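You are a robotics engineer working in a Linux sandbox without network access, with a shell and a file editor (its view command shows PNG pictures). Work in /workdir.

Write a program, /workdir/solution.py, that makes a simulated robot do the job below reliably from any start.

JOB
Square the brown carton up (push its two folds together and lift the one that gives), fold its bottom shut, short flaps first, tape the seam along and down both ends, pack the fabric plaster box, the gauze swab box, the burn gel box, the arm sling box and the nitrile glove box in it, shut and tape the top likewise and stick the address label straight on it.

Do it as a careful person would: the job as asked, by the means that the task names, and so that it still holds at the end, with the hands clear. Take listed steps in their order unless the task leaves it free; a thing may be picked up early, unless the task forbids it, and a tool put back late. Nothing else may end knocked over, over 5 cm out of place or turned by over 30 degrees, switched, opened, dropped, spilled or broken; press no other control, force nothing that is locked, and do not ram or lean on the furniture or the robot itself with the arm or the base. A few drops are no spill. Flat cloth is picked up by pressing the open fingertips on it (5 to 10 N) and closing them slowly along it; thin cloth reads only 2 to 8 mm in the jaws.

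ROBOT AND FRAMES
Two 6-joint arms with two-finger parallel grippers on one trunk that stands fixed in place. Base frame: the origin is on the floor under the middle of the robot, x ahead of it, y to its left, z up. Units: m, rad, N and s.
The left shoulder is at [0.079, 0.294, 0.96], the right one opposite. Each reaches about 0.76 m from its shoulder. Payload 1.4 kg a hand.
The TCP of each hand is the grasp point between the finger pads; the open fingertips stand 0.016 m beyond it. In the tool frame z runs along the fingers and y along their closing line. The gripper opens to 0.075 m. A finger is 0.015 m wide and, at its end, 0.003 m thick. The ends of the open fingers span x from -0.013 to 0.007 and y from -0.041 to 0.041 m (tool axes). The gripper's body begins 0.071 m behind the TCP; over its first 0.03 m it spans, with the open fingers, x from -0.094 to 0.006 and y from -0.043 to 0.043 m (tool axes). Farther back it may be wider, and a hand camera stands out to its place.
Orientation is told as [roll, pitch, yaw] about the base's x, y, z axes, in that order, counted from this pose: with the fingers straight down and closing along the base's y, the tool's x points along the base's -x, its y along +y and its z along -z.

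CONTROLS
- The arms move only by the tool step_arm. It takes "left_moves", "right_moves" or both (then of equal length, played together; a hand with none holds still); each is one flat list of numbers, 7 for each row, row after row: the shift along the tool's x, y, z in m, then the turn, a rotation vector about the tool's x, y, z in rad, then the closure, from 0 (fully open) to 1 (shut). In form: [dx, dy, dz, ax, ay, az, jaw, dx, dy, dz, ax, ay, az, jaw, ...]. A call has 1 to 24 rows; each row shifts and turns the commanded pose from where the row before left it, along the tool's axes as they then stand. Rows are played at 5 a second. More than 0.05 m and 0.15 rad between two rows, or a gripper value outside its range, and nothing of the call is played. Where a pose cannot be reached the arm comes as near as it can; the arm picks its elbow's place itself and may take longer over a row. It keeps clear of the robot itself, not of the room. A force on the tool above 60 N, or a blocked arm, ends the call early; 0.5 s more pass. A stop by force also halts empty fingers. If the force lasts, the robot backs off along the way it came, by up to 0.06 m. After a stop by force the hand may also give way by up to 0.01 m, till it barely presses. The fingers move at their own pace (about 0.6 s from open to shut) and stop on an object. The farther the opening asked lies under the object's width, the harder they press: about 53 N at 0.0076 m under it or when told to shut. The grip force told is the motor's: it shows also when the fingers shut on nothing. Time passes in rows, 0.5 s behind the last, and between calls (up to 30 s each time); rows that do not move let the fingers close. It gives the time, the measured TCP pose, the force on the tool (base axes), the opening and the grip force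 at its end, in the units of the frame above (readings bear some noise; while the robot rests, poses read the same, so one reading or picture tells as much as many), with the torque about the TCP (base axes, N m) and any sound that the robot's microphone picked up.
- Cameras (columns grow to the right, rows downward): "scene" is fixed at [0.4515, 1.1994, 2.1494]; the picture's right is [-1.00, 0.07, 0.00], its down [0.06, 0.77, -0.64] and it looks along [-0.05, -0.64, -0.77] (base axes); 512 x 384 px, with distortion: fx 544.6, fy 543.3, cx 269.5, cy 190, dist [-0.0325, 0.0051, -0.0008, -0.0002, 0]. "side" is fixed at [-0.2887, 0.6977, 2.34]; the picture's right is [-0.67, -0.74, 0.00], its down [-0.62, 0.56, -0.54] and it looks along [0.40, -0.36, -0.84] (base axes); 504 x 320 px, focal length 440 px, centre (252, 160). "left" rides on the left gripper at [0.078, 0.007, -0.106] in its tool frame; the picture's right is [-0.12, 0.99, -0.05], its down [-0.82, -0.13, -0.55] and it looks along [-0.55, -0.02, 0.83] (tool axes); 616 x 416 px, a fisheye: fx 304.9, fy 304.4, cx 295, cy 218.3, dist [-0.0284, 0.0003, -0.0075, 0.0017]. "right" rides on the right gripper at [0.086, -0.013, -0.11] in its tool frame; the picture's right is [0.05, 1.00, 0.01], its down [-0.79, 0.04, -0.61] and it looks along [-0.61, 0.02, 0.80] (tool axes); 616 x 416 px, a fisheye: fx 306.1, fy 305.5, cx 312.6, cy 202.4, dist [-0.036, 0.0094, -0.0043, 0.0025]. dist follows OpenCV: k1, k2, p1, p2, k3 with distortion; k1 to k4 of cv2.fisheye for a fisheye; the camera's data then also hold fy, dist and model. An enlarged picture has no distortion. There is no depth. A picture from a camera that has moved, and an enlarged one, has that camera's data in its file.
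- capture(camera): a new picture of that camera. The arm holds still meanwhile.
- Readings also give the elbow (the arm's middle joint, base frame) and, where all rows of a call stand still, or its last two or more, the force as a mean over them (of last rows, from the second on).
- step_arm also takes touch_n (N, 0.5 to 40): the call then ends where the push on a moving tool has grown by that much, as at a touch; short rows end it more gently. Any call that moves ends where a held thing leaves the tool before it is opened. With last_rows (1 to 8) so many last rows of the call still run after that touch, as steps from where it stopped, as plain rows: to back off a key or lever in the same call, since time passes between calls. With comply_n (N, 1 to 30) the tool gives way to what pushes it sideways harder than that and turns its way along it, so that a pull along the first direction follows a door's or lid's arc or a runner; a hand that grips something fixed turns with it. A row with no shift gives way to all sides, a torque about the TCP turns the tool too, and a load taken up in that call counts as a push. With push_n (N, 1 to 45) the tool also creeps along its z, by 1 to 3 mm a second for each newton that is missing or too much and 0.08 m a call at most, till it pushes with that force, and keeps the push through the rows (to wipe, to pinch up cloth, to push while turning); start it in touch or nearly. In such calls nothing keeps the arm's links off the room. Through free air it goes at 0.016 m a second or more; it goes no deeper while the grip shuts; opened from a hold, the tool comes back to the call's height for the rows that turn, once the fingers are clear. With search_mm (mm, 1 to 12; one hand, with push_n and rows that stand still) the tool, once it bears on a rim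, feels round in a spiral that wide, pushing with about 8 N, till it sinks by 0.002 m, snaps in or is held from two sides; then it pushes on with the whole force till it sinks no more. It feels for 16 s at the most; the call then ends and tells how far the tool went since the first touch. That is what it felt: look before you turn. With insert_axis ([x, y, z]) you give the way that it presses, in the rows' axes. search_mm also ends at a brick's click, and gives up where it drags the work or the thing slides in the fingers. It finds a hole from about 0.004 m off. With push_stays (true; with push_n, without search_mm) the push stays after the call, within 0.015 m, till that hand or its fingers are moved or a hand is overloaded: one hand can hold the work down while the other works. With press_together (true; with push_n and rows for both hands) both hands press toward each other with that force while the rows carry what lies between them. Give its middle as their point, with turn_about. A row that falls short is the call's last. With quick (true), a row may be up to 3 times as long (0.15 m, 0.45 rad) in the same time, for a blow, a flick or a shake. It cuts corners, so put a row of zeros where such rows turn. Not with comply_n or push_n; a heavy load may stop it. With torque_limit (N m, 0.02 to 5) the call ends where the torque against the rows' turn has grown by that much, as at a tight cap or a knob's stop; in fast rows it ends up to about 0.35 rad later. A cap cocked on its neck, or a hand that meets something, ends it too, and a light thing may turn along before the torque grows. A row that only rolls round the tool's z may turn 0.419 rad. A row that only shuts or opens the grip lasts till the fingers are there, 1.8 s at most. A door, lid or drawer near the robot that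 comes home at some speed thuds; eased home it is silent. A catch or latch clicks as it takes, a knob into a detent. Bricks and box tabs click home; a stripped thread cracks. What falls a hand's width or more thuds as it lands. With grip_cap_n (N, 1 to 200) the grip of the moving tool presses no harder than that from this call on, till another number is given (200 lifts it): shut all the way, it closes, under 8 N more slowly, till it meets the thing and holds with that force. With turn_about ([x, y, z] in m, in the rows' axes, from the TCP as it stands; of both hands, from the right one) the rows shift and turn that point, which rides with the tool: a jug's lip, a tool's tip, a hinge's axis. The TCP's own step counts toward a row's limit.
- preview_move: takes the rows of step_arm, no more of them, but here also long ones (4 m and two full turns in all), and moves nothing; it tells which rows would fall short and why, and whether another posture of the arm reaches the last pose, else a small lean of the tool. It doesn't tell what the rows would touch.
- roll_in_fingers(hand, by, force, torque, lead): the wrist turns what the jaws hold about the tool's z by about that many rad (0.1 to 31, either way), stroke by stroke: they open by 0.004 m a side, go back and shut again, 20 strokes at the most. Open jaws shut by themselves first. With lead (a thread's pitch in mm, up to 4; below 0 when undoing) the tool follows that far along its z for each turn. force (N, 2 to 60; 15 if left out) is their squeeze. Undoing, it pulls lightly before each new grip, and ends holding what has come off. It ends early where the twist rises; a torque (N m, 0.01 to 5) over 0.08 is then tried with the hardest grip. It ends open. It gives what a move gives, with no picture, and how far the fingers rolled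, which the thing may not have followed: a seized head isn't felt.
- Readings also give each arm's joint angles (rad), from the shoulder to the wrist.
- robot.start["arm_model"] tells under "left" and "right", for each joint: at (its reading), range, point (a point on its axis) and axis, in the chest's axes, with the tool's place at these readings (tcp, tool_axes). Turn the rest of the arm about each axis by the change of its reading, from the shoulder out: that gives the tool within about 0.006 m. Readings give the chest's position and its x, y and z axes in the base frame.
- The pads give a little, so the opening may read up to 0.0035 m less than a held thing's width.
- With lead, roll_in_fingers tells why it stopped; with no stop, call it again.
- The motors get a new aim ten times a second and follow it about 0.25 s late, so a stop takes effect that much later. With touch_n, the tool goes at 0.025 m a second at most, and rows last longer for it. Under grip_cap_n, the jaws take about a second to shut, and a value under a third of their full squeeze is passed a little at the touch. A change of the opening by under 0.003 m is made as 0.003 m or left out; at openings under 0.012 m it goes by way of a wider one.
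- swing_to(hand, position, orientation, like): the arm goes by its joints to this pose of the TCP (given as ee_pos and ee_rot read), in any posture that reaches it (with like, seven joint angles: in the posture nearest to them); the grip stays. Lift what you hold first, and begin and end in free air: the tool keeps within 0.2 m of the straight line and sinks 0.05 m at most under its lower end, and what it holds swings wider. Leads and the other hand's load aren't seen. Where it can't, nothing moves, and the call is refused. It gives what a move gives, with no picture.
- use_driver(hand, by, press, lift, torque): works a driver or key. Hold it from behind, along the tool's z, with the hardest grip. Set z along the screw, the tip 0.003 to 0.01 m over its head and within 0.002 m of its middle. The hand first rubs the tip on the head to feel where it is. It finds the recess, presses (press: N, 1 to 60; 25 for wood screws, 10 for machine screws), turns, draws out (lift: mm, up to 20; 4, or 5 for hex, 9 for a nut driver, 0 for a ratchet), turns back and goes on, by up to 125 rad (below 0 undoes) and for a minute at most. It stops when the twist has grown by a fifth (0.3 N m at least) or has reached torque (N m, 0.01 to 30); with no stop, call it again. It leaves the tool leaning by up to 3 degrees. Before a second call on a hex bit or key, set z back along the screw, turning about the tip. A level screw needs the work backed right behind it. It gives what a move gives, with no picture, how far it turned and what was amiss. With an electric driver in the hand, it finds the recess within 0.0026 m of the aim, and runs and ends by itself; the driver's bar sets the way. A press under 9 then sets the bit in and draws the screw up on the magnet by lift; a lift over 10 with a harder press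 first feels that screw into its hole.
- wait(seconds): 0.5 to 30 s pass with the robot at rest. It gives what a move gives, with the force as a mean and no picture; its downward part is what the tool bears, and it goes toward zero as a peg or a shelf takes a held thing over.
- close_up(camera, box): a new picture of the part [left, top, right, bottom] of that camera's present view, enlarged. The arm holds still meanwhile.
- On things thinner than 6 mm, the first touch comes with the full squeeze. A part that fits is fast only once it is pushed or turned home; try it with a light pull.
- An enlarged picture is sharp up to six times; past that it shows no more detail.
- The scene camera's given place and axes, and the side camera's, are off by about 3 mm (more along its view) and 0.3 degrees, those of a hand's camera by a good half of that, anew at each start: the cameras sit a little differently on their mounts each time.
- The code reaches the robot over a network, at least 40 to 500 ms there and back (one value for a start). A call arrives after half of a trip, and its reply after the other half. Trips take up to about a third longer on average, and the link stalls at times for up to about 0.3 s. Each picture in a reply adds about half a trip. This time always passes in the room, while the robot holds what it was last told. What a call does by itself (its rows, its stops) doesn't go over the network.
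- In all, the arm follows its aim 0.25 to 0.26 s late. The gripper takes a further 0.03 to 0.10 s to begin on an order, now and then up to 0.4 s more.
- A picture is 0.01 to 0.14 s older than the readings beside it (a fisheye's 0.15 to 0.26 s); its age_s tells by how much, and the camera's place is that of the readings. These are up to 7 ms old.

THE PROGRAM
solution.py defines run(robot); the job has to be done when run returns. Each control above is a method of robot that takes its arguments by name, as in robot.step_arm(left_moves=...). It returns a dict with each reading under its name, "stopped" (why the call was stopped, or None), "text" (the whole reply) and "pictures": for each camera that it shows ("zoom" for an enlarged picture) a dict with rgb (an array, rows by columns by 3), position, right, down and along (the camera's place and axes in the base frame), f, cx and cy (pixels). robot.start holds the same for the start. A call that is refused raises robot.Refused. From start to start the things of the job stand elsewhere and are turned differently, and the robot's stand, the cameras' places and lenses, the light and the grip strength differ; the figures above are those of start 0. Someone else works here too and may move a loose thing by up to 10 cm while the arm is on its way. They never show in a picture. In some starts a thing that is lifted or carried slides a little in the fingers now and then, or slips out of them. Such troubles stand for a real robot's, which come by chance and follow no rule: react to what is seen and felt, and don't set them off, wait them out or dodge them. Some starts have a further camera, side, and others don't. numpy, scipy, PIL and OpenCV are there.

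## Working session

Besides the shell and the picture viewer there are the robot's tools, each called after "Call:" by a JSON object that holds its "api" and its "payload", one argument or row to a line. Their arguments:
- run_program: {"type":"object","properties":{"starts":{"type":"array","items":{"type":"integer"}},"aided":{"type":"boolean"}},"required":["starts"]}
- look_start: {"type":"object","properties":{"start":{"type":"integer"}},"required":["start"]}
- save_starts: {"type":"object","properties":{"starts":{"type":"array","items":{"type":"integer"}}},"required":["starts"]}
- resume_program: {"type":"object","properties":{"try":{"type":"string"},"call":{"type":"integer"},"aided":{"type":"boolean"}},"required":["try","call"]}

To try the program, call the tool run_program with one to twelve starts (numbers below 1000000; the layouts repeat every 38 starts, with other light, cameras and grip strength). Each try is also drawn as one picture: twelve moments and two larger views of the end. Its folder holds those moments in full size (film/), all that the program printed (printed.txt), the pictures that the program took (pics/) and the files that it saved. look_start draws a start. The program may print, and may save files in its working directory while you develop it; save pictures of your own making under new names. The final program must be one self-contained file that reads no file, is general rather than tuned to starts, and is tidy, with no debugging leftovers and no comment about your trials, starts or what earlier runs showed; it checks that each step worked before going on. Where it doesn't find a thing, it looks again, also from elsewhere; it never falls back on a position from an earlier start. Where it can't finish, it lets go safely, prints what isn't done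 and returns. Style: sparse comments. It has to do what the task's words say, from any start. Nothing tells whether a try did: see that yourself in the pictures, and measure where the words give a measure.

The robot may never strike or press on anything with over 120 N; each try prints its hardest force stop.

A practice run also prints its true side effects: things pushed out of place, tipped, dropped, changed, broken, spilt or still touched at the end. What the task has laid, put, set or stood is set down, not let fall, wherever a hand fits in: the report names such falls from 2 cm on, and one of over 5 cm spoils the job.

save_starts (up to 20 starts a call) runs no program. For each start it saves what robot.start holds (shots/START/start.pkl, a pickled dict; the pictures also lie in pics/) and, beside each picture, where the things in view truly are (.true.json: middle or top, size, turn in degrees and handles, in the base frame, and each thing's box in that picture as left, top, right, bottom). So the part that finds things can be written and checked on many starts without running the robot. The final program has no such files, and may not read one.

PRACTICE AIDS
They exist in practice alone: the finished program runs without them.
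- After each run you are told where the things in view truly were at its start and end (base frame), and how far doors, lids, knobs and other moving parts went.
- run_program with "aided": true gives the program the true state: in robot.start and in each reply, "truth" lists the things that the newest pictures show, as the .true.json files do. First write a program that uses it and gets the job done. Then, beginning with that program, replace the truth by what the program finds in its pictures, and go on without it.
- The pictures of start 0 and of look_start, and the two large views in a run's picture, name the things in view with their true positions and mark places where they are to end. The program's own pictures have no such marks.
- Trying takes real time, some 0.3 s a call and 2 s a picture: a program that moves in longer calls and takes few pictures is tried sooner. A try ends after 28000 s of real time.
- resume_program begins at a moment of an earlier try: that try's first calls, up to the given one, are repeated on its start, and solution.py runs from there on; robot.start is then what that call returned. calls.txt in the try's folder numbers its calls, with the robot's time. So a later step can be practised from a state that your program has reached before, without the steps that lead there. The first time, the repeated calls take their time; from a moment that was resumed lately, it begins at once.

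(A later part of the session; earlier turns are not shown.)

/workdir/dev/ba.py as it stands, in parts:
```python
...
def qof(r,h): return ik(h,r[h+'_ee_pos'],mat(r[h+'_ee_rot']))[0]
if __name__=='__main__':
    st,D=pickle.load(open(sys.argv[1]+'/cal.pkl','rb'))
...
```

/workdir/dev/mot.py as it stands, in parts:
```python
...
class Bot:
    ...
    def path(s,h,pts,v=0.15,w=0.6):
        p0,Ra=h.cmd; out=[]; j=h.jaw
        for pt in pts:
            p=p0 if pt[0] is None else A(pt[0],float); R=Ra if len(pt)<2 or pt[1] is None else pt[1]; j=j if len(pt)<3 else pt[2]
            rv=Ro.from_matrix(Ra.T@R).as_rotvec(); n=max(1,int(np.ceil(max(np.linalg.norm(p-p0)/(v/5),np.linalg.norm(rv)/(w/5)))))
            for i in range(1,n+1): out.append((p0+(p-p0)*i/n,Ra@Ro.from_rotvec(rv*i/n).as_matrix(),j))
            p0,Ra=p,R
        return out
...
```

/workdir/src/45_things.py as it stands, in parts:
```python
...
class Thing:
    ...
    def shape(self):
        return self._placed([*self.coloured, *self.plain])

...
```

```bash
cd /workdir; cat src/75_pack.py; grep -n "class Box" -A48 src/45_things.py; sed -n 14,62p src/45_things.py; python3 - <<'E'
import cv2,numpy as np
ims=[cv2.imread(f'/workdir/runs/160_start{s}/film.png') for s in (532,540,551,565)]
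rows=[np.hstack([i[600:1000,40:600], np.vstack([i[400:600,640:960],i[400:600,960:1280]])]) for i in ims]
cv2.imwrite('/workdir/view/f4.png',np.vstack([np.hstack(rows[:2]),np.hstack(rows[2:])]))
E
```

```text
# ---------------------------------------------------------------- packing

FLOOR = -0.0965
SLOTS = ((-1, -1, 0), (-1, 1, 0), (1, 1, 0), (-0.8, -1, 1), (0, 1, 1))  # along, row, layer; no hand fits into the near left quarter


def beneath(slot, packed):
    """The greatest length, width and height of the boxes that a slot rests on."""
    return np.max([box.size for other, box in packed.items() if other[1] == slot[1] and other[2] < slot[2]] or [0.03 * slot[2] * Z], axis=0)


def slot_pose(box, mouth, slot, packed):
    up = FLOOR + beneath(slot, packed)[2] + box.size[2] / 2
    return pose(mouth.place(slot[0] * (box.size[0] / 2 + 0.009), slot[1] * 0.031 + 0.004, up), aim(Z, mouth.along))


def packing_costs(rig, box, mouth, slot, packed):
    """Poses in which a box may be let go in a slot, and their costs."""
    lean, lift, yaw = np.array(list(product(slot[1] * vec(0.05, 0.18, 0.3), (0, 0.007, 0.014), (0, -0.15, 0.15)))).T
    places = pose(slot_pose(box, mouth, slot, packed)[:3, 3] + np.outer(0.024 * np.abs(lean) + lift, Z),
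                  turn(mouth.along, -lean) @ turn(Z, yaw) @ aim(Z, mouth.along))
    floor = Block(pose(mouth.place(up=FLOOR - 0.01)), vec(0.3, 0.3, 0.02))
    for slack in (0, 0.003, 0.006):
        walls = [Block(block.T @ pose(0.02 * Y), block.size + 0.04 * Y, 0.005 if key in WALLS else slack)
                 for key, block in mouth.carton.panels().items() if key[1] != BOTTOM]
        room = [floor, *walls, *eased([other.shape()[0] for other in packed.values()], 0.015)]
        costs = grasp_costs(rig, box, places, room, box.size[1] + 0.006) + 1000 * slack
        if costs.min() < 100:
            break
    costs += np.minimum(grasp_costs(rig, box, shifted(places, 0.07 * Z), []) - box.holds()[1], HANDY)
    return places, costs + (5 * np.abs(lean) + 200 * lift)[:, None, None]


def stacking_cost(packed):
    """Stacks should be steady, and low enough for the short flaps to be bent in over them."""
    cost = 0.0
    for slot, box in packed.items():
        _, width, height = beneath(slot, packed)
        cost += slot[2] * (np.interp(height + box.size[2], (0.05, 0.068, 0.15), (0, 2 - 3 * slot[0], 150)) + 150 * max(box.size[1] - width, 0))
    return cost


def open_slots(packed):
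    free = [slot for slot in SLOTS if slot not in packed]
    return [slot for slot in free if slot[2] == free[0][2]]


def count_packed(bench, mouth):
    for box in bench.boxes:
        if np.all(np.abs(at(inv(mouth.ground()), box.T[:3, 3]))[:2] < (HALF_WIDTH, HALF)):
            places = {slot: slot_pose(box, mouth, slot, bench.packed) for slot in open_slots(bench.packed)}
            slot = min(places, key=lambda slot: norm((places[slot] - box.T)[:2, 3]))
            bench.packed[slot] = replace(bench.things.pop(box.name), T=places[slot])


def pack_one(rig, bench):
    """Share the free slots out among the boxes, and pack the one that goes in most easily."""
    mouth, plans = Mouth(bench.find(bench.carton)), {}
    count_packed(bench, mouth)
    free = [slot for slot in SLOTS if slot not in bench.packed]
    for box, slot in product(bench.boxes, free):
        first = grasp_costs(rig, box, box.T, bench.room(box))
        places, costs = packing_costs(rig, box, mouth, slot, bench.packed)
        plans[slot, box.name] = (np.min(np.minimum(first, HANDY) + costs) + 20 * (first.min() > 100), box, places, costs)
    if free:
        sharing = min((dict(zip(free, boxes)) for boxes in permutations(bench.boxes)),
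                      key=lambda shared: stacking_cost(bench.packed | shared) + sum(plans[slot, shared[slot].name][0] for slot in free))
        bring(rig, bench, *min((plans[slot, sharing[slot].name] for slot in open_slots(bench.packed)), key=lambda plan: plan[0])[1:])
        count_packed(bench, mouth)
80:class Box(Thing):
81-    opening, least_gap, half_turn, needed = OPEN_WIDTH, 0.015, np.pi / 2, 0.42
82-
83-    def holds(self):
84-        """Tool poses across the box's width, in its frame, and how much each is disliked."""
85-        along, tilt = np.array(list(product((0, 0.14, 0.28, -0.22), np.arange(-8, 4) * 0.15))).T
86-        holds = pose(along[:, None] * self.size * X + (self.size[2] / 2 - 0.003) * Z, turn(Y, tilt) @ DOWN)
87-        return np.vstack([holds, pose(axes=turn(Z, np.pi)) @ holds]), np.tile(2 * np.abs(along) + np.sin(tilt) ** 2, 2)
88-
89-    def balls(self):
90-        radius = self.size[2] / 2
91-        x, y, _ = np.maximum(self.size / 2 - 0.8 * radius, 0)
92-        return np.vstack([string((-x, side, 0), (x, side, 0), radius, 3) for side in (-y, y)])
93-
94-    def varied(self, x):
95-        return replace(self, T=nudged(self.T, x[:6]), coloured=[Block(pose(), self.size * (1 + np.sum(x[6:])))])
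96-
97-    def postures(self):
98-        return [replace(self, coloured=[Block(pose(), self.size[order])]) for order in ([0, 2, 1], [1, 2, 0])]
99-
100-
101-class Gun(Thing):
102-    """The tape gun lies on its side: x runs to its nose, z up from the middle of the roll."""
103-    opening, least_gap, half_turn, ample = 0.06, 0.011, np.pi, 0.4
104-
105-    @property
106-    def finger_room(self):
107-        return Block(self.T @ pose((-0.05, -0.017, 0)), vec(0.08, 0.11, 0.05))
108-
109-    def holds(self):
110-        """Those with the tool's x to the nose are fit for taping."""
111-        tilt, flip = np.array(list(product((0.2, 0.35, 0.05, -0.15, 0.55, 0.75, -0.35), (1, -1)))).T
112-        return pose((-0.05, -0.017, -0.004), [aim(-Z + np.tan(t) * X, f * X) for t, f in zip(tilt, flip)]), 4 * (tilt - 0.2) ** 2
113-
114-    def balls(self):
115-        return np.vstack([string((-0.14, -0.017, 0), (-0.04, -0.017, 0), 0.017, 5), string((0.1, -0.04, 0), (0.125, -0.045, 0), 0.033, 2),
116-                          [(*(ROLL + 0.026 * turn(Z, k * np.pi / 4) @ X), 0.033) for k in range(8)]])
117-
118-
119-class Label(Thing):
120-    """x runs from the free end to the end that rests on the feeder."""
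121-    opening, least_gap, half_turn = 0.04, -np.inf, np.pi / 2
122-
123-    def blocks(self):
124-        """The least touch shifts the label, so it is given a wide berth."""
125-        return eased(self.painted(), -0.012) + self._placed(self.plain)
126-
127-    def holds(self):
128-        bearing, flip = np.array(list(product(np.arange(-0.9, 0.91, 0.15), (1, -1)))).T
BROWN = Colour((0.15, -0.24), (0.33, -0.52), 0.05)
WHITE = Colour((-0.01, -0.02), (0.04, -0.07), 0.05, 5.0)
RED = Colour((0.48, -0.03), (1.15, -0.09), 0.14)


def nudged(T, x):
    """Shifted by x[:3] and turned about z, y and x by as much as follows."""
    return pose(T[:3, 3] + x[:3], exp(np.r_[x[3:6], 0, 0][2::-1]) @ T[:3, :3])


def doubt(place, shear=0.02, bottom=0.03, top=0.03):
    """How far a carton may be from where it is thought to be, and its flaps from their angles."""
    return vec(place, place, 0.001, 7 * place, shear, *[bottom, top] * 4)


def lowest(thing):
    return min(block.corners[:, 2].min() for block in thing.blocks())


def resting(thing, T, height):
    thing = replace(thing, T=T)
    return replace(thing, T=shifted(T, (height - lowest(thing)) * Z))


@dataclass
class Thing:
    """A rigid thing: the parts that have its colour, its other parts with clear edges, and the rest of its bulk."""
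    name: str
    colour: Colour
    coloured: list
    plain: list = ()
    bulk: list = ()
    T: np.ndarray = field(default_factory=pose)
    mass: float = 0.0
    spread, enough, needed, ample, wariness = vec(0.006, 0.006, 0.0007, 0.08), 0.27, 0.27, 0.54, 0.0

    def _placed(self, parts):
        return [replace(part, T=self.T @ part.T) for part in parts]

    def painted(self):
        return self._placed(self.coloured)

    def shape(self):
        return self._placed([*self.coloured, *self.plain])

    def blocks(self):
        return self.shape() + self._placed(self.bulk)

    def varied(self, x):
```

View /workdir/view/f4.png

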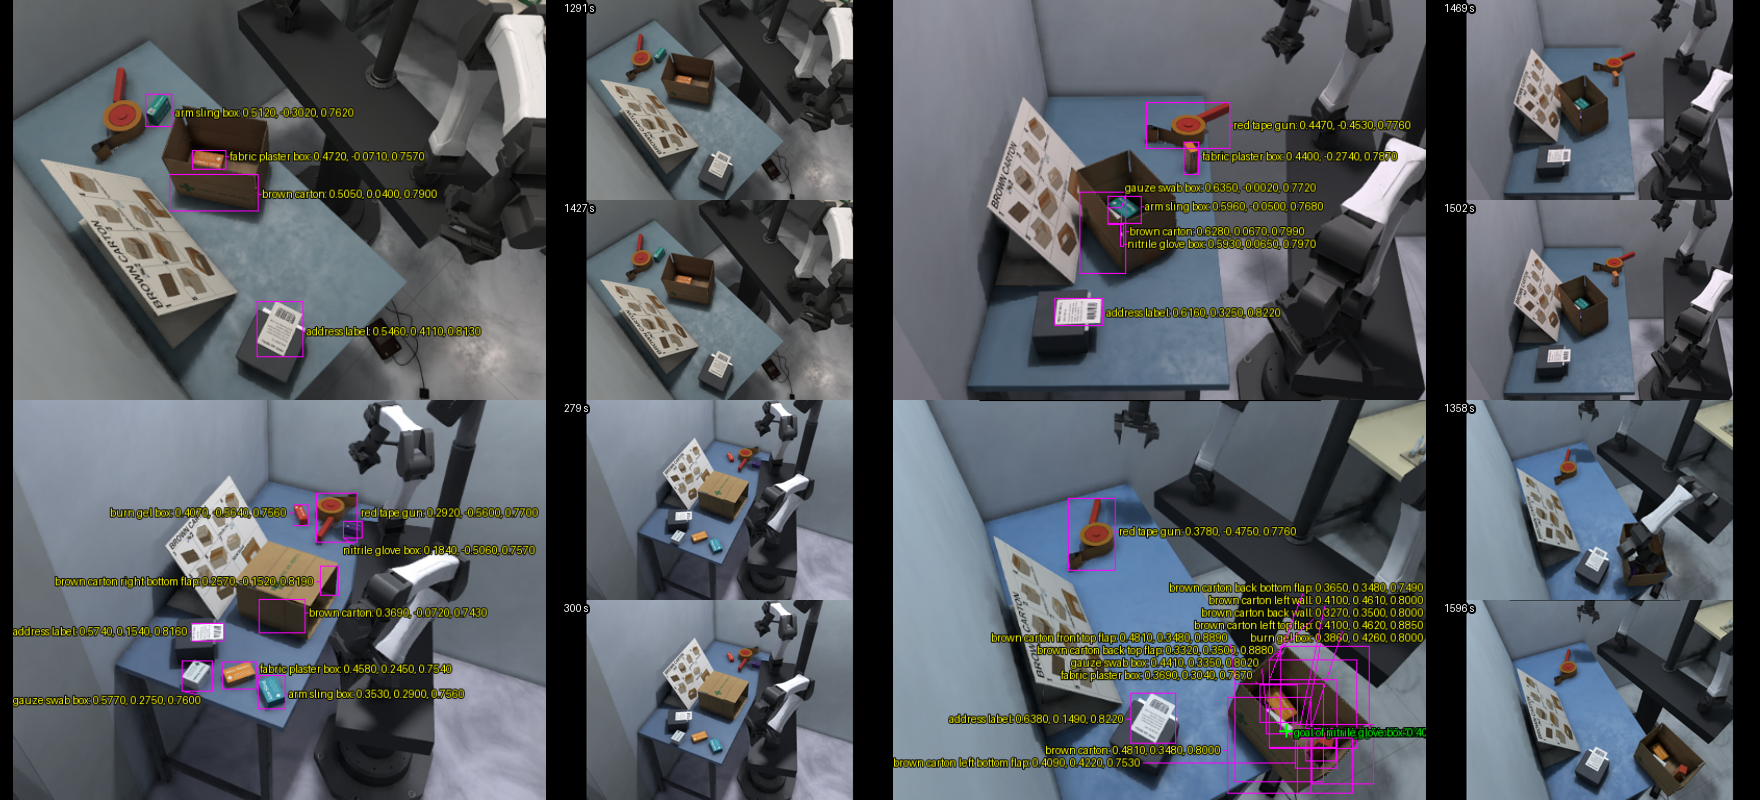

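```bash
cd /workdir; grep -n "BOXES = " -A7 src/45_things.py; for s in 532 540 565; do echo $s; ls runs/160_start$s/pics | grep png | tail -75 | tr '\n' ' ' | sed 's/\.png//g; s/_zoom//g'; echo; done
```

```text
231:BOXES = [Box(name, colour, [Block(pose(), vec(*size))]) for name, colour, size in (
232-    ("nitrile glove box", Colour((0.13, 0.3), (0.3, 0.72), 0.08), (0.077, 0.046, 0.031)),
233-    ("arm sling box", Colour((-0.45, 0.01), (-1.1, 0.02), 0.1), (0.077, 0.05, 0.029)),
234-    ("burn gel box", RED, (0.091, 0.033, 0.029)),
235-    ("fabric plaster box", Colour((0.3, -0.37), (0.66, -0.85), 0.09), (0.082, 0.048, 0.025)),
236-    ("gauze swab box", WHITE, (0.067, 0.052, 0.036)))]
237-
238-ROLL, ROLLER, ROLLER_RADIUS = vec(0.0355, 0.01, 0), vec(0.1415, -0.049, 0), 0.012
532
773 774 775_scene 776_side 777_left 778_right 779 780 784 785 799 800 817 818 834 835 836 849 850 855 856 884 885 886 887 888 889 890_left 891_right 892 893 894_scene 895_side 896_left 897_right 898 899 903 904 927 928 929 930 931 932 933_left 934_right 935 936 937_scene 938_side 939_left 940_right 941 942 946 947 970 971 972 973 974 975 976_left 977_right 978 979 980_scene 981_side 982_left 983_right 984 985 989 990 
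540
703 724 725 739 740 758 759 772 773 779 780 798 799 814 815 816 817 818_left 819_right 820 821 827 828 829 830 831_scene 832_side 833_left 834_right 835 836 838 839 853 866 867 872 873 888 889 903 904 916 923 930 931 932 933 934_left 935_right 936 937 938 939 940 941 942_left 943_right 947_right 948 949 950_left 951_right 952 953 954_scene 955_side 956_left 957_right 958 959 962 963 989 990 
565
885 886_left 887_right 888 889 890 891 892_scene 893_side 894_left 895_right 896 897 898 899_left 900_right 905_right 906 907 908_left 909_right 914_left 915 916 917_left 918_right 923_left 924 925 926_left 927_right 934 935 936 937 938_scene 939_side 940_left 941_right 942 943 944 945_left 946_right 951_right 952 953 954_left 955_right 960_left 961 962 963_left 964_right 969_left 970 971 972_left 973_right 980 981 982 983 984_scene 985_side 986_left 987_right 988 989 990 991_left 992_right 997_right 998 999 
```

```bash
cd /workdir; cat dev/seq.py; python3 dev/seq.py 160_start540 865 992; cp view/a.png view/s540.png; python3 dev/seq.py 160_start565 800 892; cp view/a.png view/s565.png; python3 dev/seq.py 160_start532 700 800; cp view/a.png view/s532.png; sed -n 903,930p runs/160_start540/calls.txt | tr '\n' ';'
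```

```text
# seq.py RUN [from to]: compressed call sequence with picture numbers
import sys,glob,os,itertools
d='/workdir/runs/'+sys.argv[1]; a,b=(map(int,sys.argv[2:4]) if len(sys.argv)>2 else (0,9999))
calls=[l.split() for l in open(d+'/calls.txt') if l.strip()[:1].isdigit()]
pics=iter(sorted(int(os.path.basename(f).split('_')[0]) for f in glob.glob(d+'/pics/*zoom.png')))
rows=[(int(c[0]),c[3],next(pics,0) if c[3]=='close_up' else 0) for c in calls]; out=[]
for n,g in itertools.groupby([r for r in rows if a<=r[0]<=b],lambda r:r[1]):
    g=list(g); out.append({'step_arm':'s%d'%len(g),'close_up':'z%d@%d'%(len(g),g[0][2]),'capture':'C%d[%d]'%(len(g),g[0][0]),'wait':'W[%d]'%g[0][0],'swing_to':'SW[%d]'%g[0][0]}[n])
print(*out)
s1 z1@923 s5 z4@930 C2[876] z6@936 C2[884] s3 C1[889] z2@948 C2[892] z2@952 C4[896] z2@958 s2 z2@962 s20 SW[926] s1 SW[928] s2 z2@989 s13 z4@1005 C2[950] z4@1011 C4[956] z2@1019 s4 z4@1025 C4[970] z2@1033 s4 z4@1039 C4[984] z2@1047 s3
s3 z1@859 s2 z1@862 s7 z1@871 SW[815] s1 z1@874 s7 z4@882 C2[829] z4@888 C4[835] z3@896 C2[842] s4 C1[848] z2@906 C2[851] s4 C1[857] z2@915 C2[860] s4 C1[866] z2@924 C2[869] s6 z4@934 C4[881] z3@942 C2[888] s3
s13 z6@765 C2[719] z2@773 C4[723] z2@779 s3 z2@784 s13 z2@799 s15 z2@817 s15 z3@834 s12 z2@849 s3
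903 1401.4 s step_arm;904 1401.6 s close_up;905 1401.8 s close_up;906 1402.7 s step_arm;907 1403.5 s step_arm;908 1404.6 s step_arm;909 1406.7 s step_arm;910 1407.9 s step_arm;911 1410.0 s step_arm;912 1411.2 s step_arm;913 1413.2 s step_arm;914 1414.5 s step_arm;915 1415.5 s step_arm;916 1416.5 s step_arm;917 1422.2 s step_arm;918 1425.0 s step_arm;919 1426.0 s step_arm;920 1431.5 s step_arm;921 1432.3 s step_arm;922 1434.6 s step_arm;923 1435.5 s step_arm;924 1436.3 s step_arm;925 1438.8 s step_arm;926 1439.7 s swing_to;927 1440.5 s step_arm;928 1444.1 s swing_to;929 1449.6 s step_arm;930 1451.2 s step_arm;
```

```bash
cd /workdir; python3 dev/seq.py 160_start540 800 880; python3 dev/seq.py 160_start565 690 830; python3 dev/seq.py 160_start532 680 722; cat > /tmp/m.py <<'E'
import cv2,numpy as np,sys,glob,os
def sheet(run,a,b,out,cols=6,w=300,h=240):
    fs=sorted((int(os.path.basename(f).split('_')[0]),f) for f in glob.glob(f'/workdir/runs/{run}/pics/*.png'))
    ims=[]
    for n,f in fs:
        if a<=n<=b:
            i=cv2.imread(f); s=min(w/i.shape[1],h/i.shape[0]); i=cv2.resize((255*(i/255.)**.7).astype(np.uint8),None,fx=s,fy=s,interpolation=cv2.INTER_AREA); c=np.zeros((h,w,3),np.uint8); c[:i.shape[0],:i.shape[1]]=i[:h,:w]; cv2.putText(c,str(n),(2,14),0,.5,(0,255,255),1); ims.append(c)
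    ims+=[ims[0]*0]*(-len(ims)%cols); cv2.imwrite(out,np.vstack([np.hstack(ims[k:k+cols]) for k in range(0,len(ims),cols)]))
if __name__=='__main__': sheet(sys.argv[1],int(sys.argv[2]),int(sys.argv[3]),sys.argv[4])
E
python3 /tmp/m.py 160_start540 888 941 view/s540.png; python3 /tmp/m.py 160_start565 812 885 view/s565.png
```

```text
s10 z2@866 s4 z2@872 s13 z2@888 s13 z2@903 s11 z1@916 s6 z1@923 s5 z4@930 C2[876] z3@936
s4 z2@748 s10 z3@760 s13 z2@777 s15 z1@794 s6 z1@801 s2 z1@804 s10 z4@816 C2[764] z4@822 C4[770] z2@830 s3 z2@835 s15 z1@852 s6 z1@859 s2 z1@862 s7 z1@871 SW[815] s1 z1@874 s7 z4@882 C2[829]
C4[680] z2@736 s3 z2@741 s22 z6@765 C2[719] z2@773
```

View /workdir/view/s540.png

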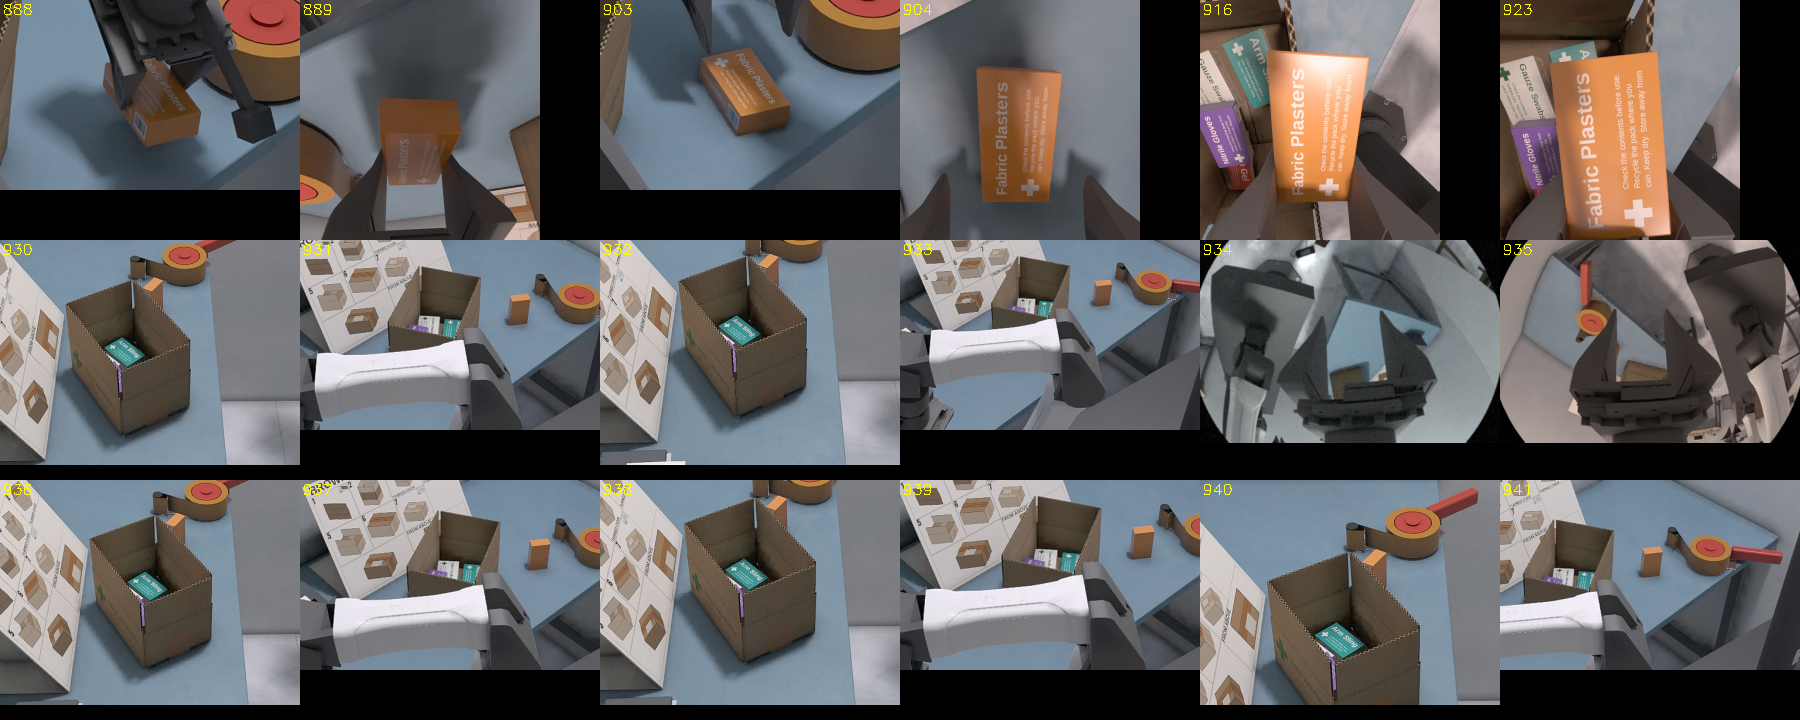

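View /workdir/view/s565.png

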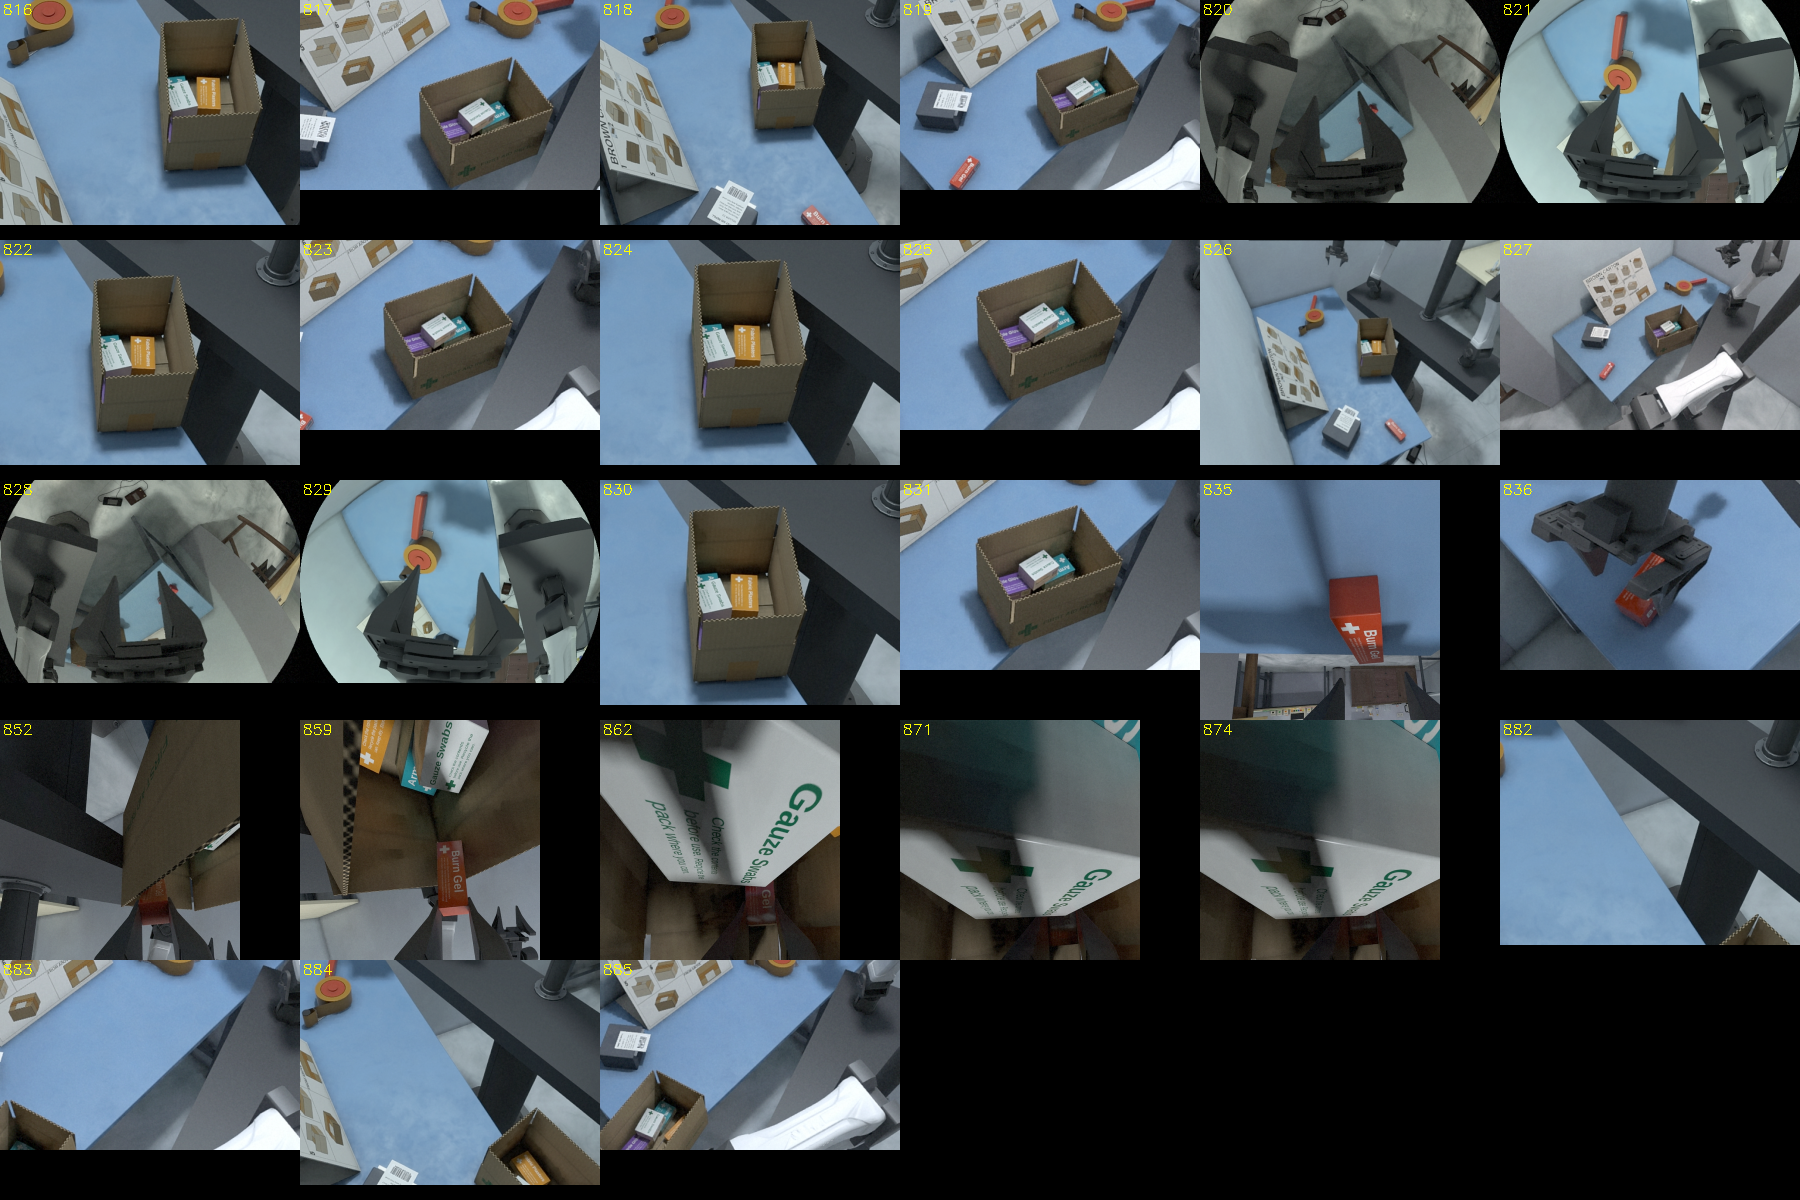

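```bash
cd /workdir; python3 dev/seq.py 160_start540 600 800; python3 dev/seq.py 160_start565 560 700; python3 dev/seq.py 160_start532 560 684; python3 /tmp/m.py 160_start540 700 817 view/s540.png; python3 /tmp/m.py 160_start565 735 805 view/s565.png; sed -n 736,762p runs/160_start565/calls.txt | tr '\n' ';'; sed -n 742,772p runs/160_start540/calls.txt | tr '\n' ';'
```

```text
s9 z2@661 s17 z1@680 s12 z2@694 s6 z2@702 s19 z2@724 s13 z2@739 s16 z2@758 s12 z2@772 s5 z2@779 s16 z2@798 s14 z4@814 C2[762] z2@820 s5 z4@827 C4[775] z2@835 s1 z2@838 s13 z1@853 s3
s9 z2@619 s10 z1@632 s9 z2@642 s3 z2@647 s8 z1@658 s13 z2@672 s8 SW[630] s2 z2@685 s14 z2@702 SW[651] s6 z2@711 s14 z2@728 s12 z2@742 s4 z2@748 s5
s2 z3@611 s9 z2@624 s3 z2@629 s14 SW[595] s1 z2@647 s15 z2@665 s15 z3@682 s10 z2@696 s5 z2@703 s15 SW[668] s1 z6@722 C2[676] z2@730 C4[680] z1@736
736 1230.2 s step_arm;737 1236.1 s step_arm;738 1237.9 s step_arm;739 1238.1 s close_up;740 1239.3 s step_arm;741 1242.8 s step_arm;742 1244.7 s step_arm;743 1245.7 s step_arm;744 1248.5 s step_arm;745 1249.4 s step_arm;746 1249.7 s close_up;747 1255.8 s step_arm;748 1258.5 s step_arm;749 1258.8 s close_up;750 1260.0 s step_arm;751 1261.4 s step_arm;752 1262.3 s step_arm;753 1263.3 s step_arm;754 1264.2 s step_arm;755 1265.5 s step_arm;756 1266.9 s step_arm;757 1268.4 s step_arm;758 1270.0 s step_arm;759 1275.6 s step_arm;760 1275.8 s close_up;761 1276.2 s close_up;762 1277.2 s close_up;742 1177.3 s close_up;743 1177.5 s close_up;744 1178.4 s step_arm;745 1179.6 s step_arm;746 1180.7 s step_arm;747 1181.5 s step_arm;748 1182.3 s step_arm;749 1183.6 s step_arm;750 1184.8 s step_arm;751 1186.3 s step_arm;752 1187.7 s step_arm;753 1201.2 s step_arm;754 1204.8 s step_arm;755 1206.1 s step_arm;756 1207.5 s step_arm;757 1211.8 s step_arm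;758 1212.0 s close_up;759 1212.2 s close_up;760 1212.4 s close_up;761 1212.7 s close_up;762 1212.9 s capture;763 1213.1 s capture;764 1214.1 s close_up;765 1214.3 s close_up;766 1215.4 s step_arm;767 1216.2 s step_arm;768 1217.1 s step_arm;769 1217.9 s step_arm;770 1222.2 s step_arm;771 1222.3 s close_up;772 1222.5 s close_up;
```

View /workdir/view/s540.png

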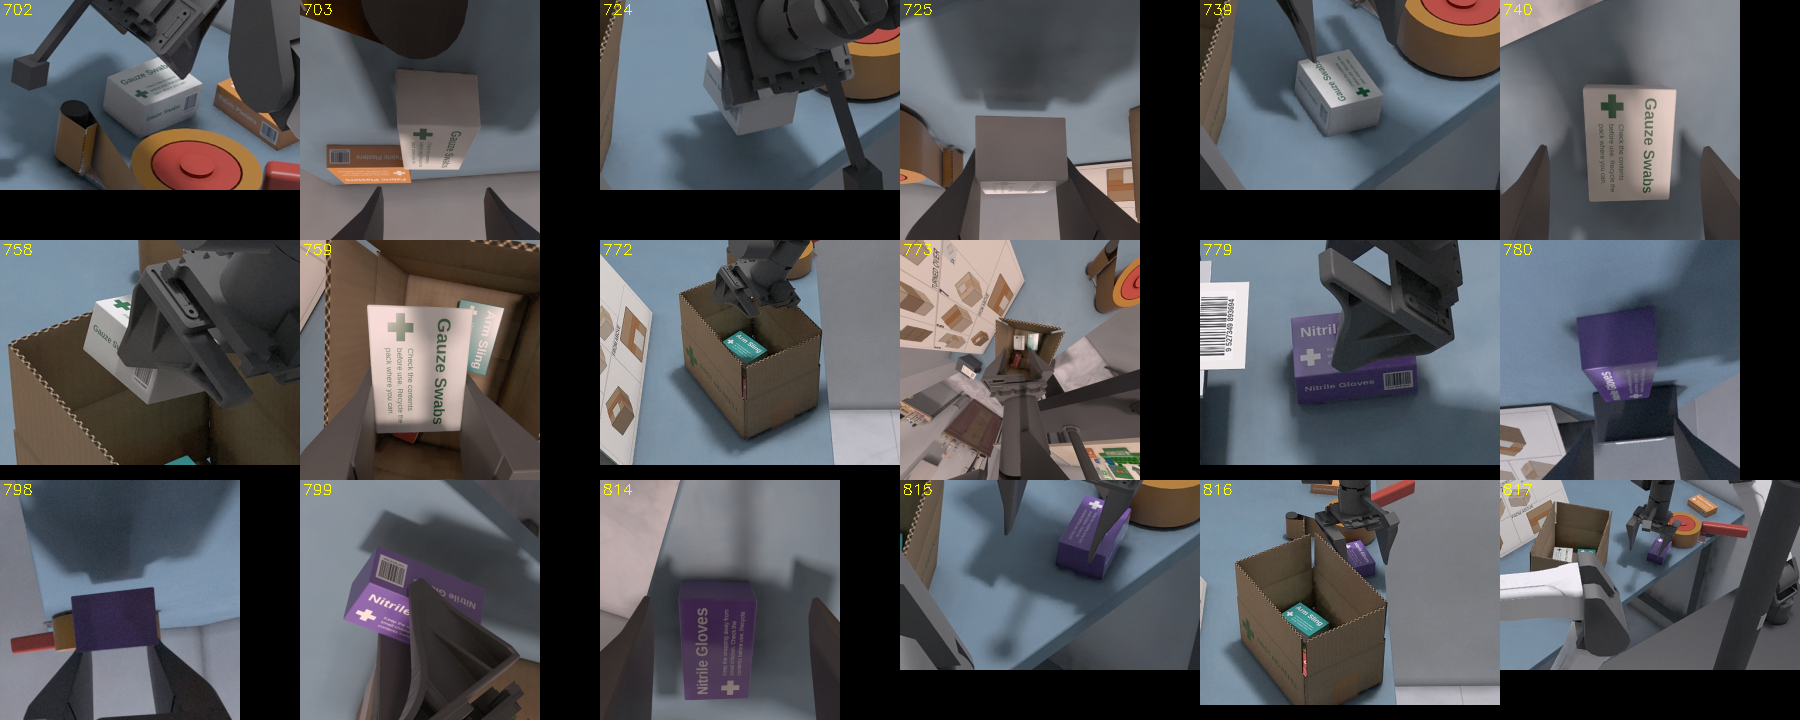

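View /workdir/view/s565.png

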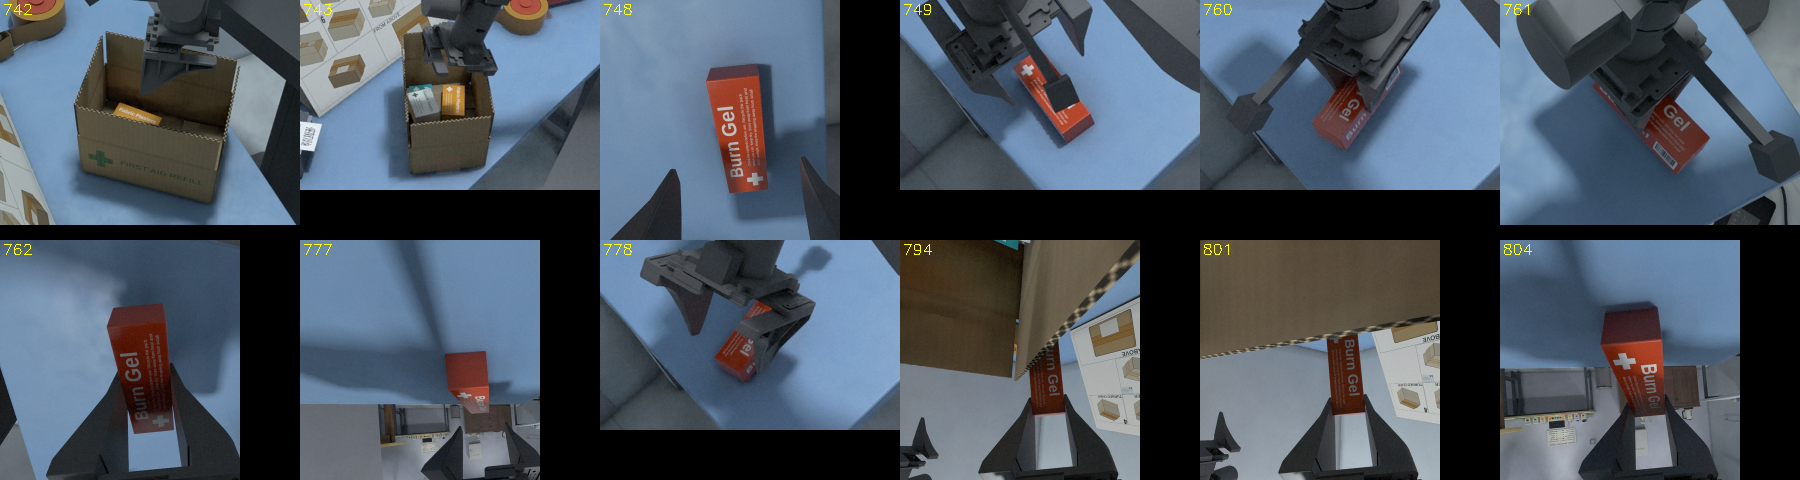

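```bash
cd /workdir; python3 /tmp/m.py 160_start540 835 873 view/s540b.png; python3 /tmp/m.py 160_start532 696 742 view/s532.png; python3 - <<'E'
import cv2,numpy as np
a,b=(cv2.imread(f'/workdir/view/{n}.png') for n in ('s540b','s532')); cv2.imwrite('/workdir/view/s2.png',np.vstack([a,b]))
E
```

```text
(no output)
```

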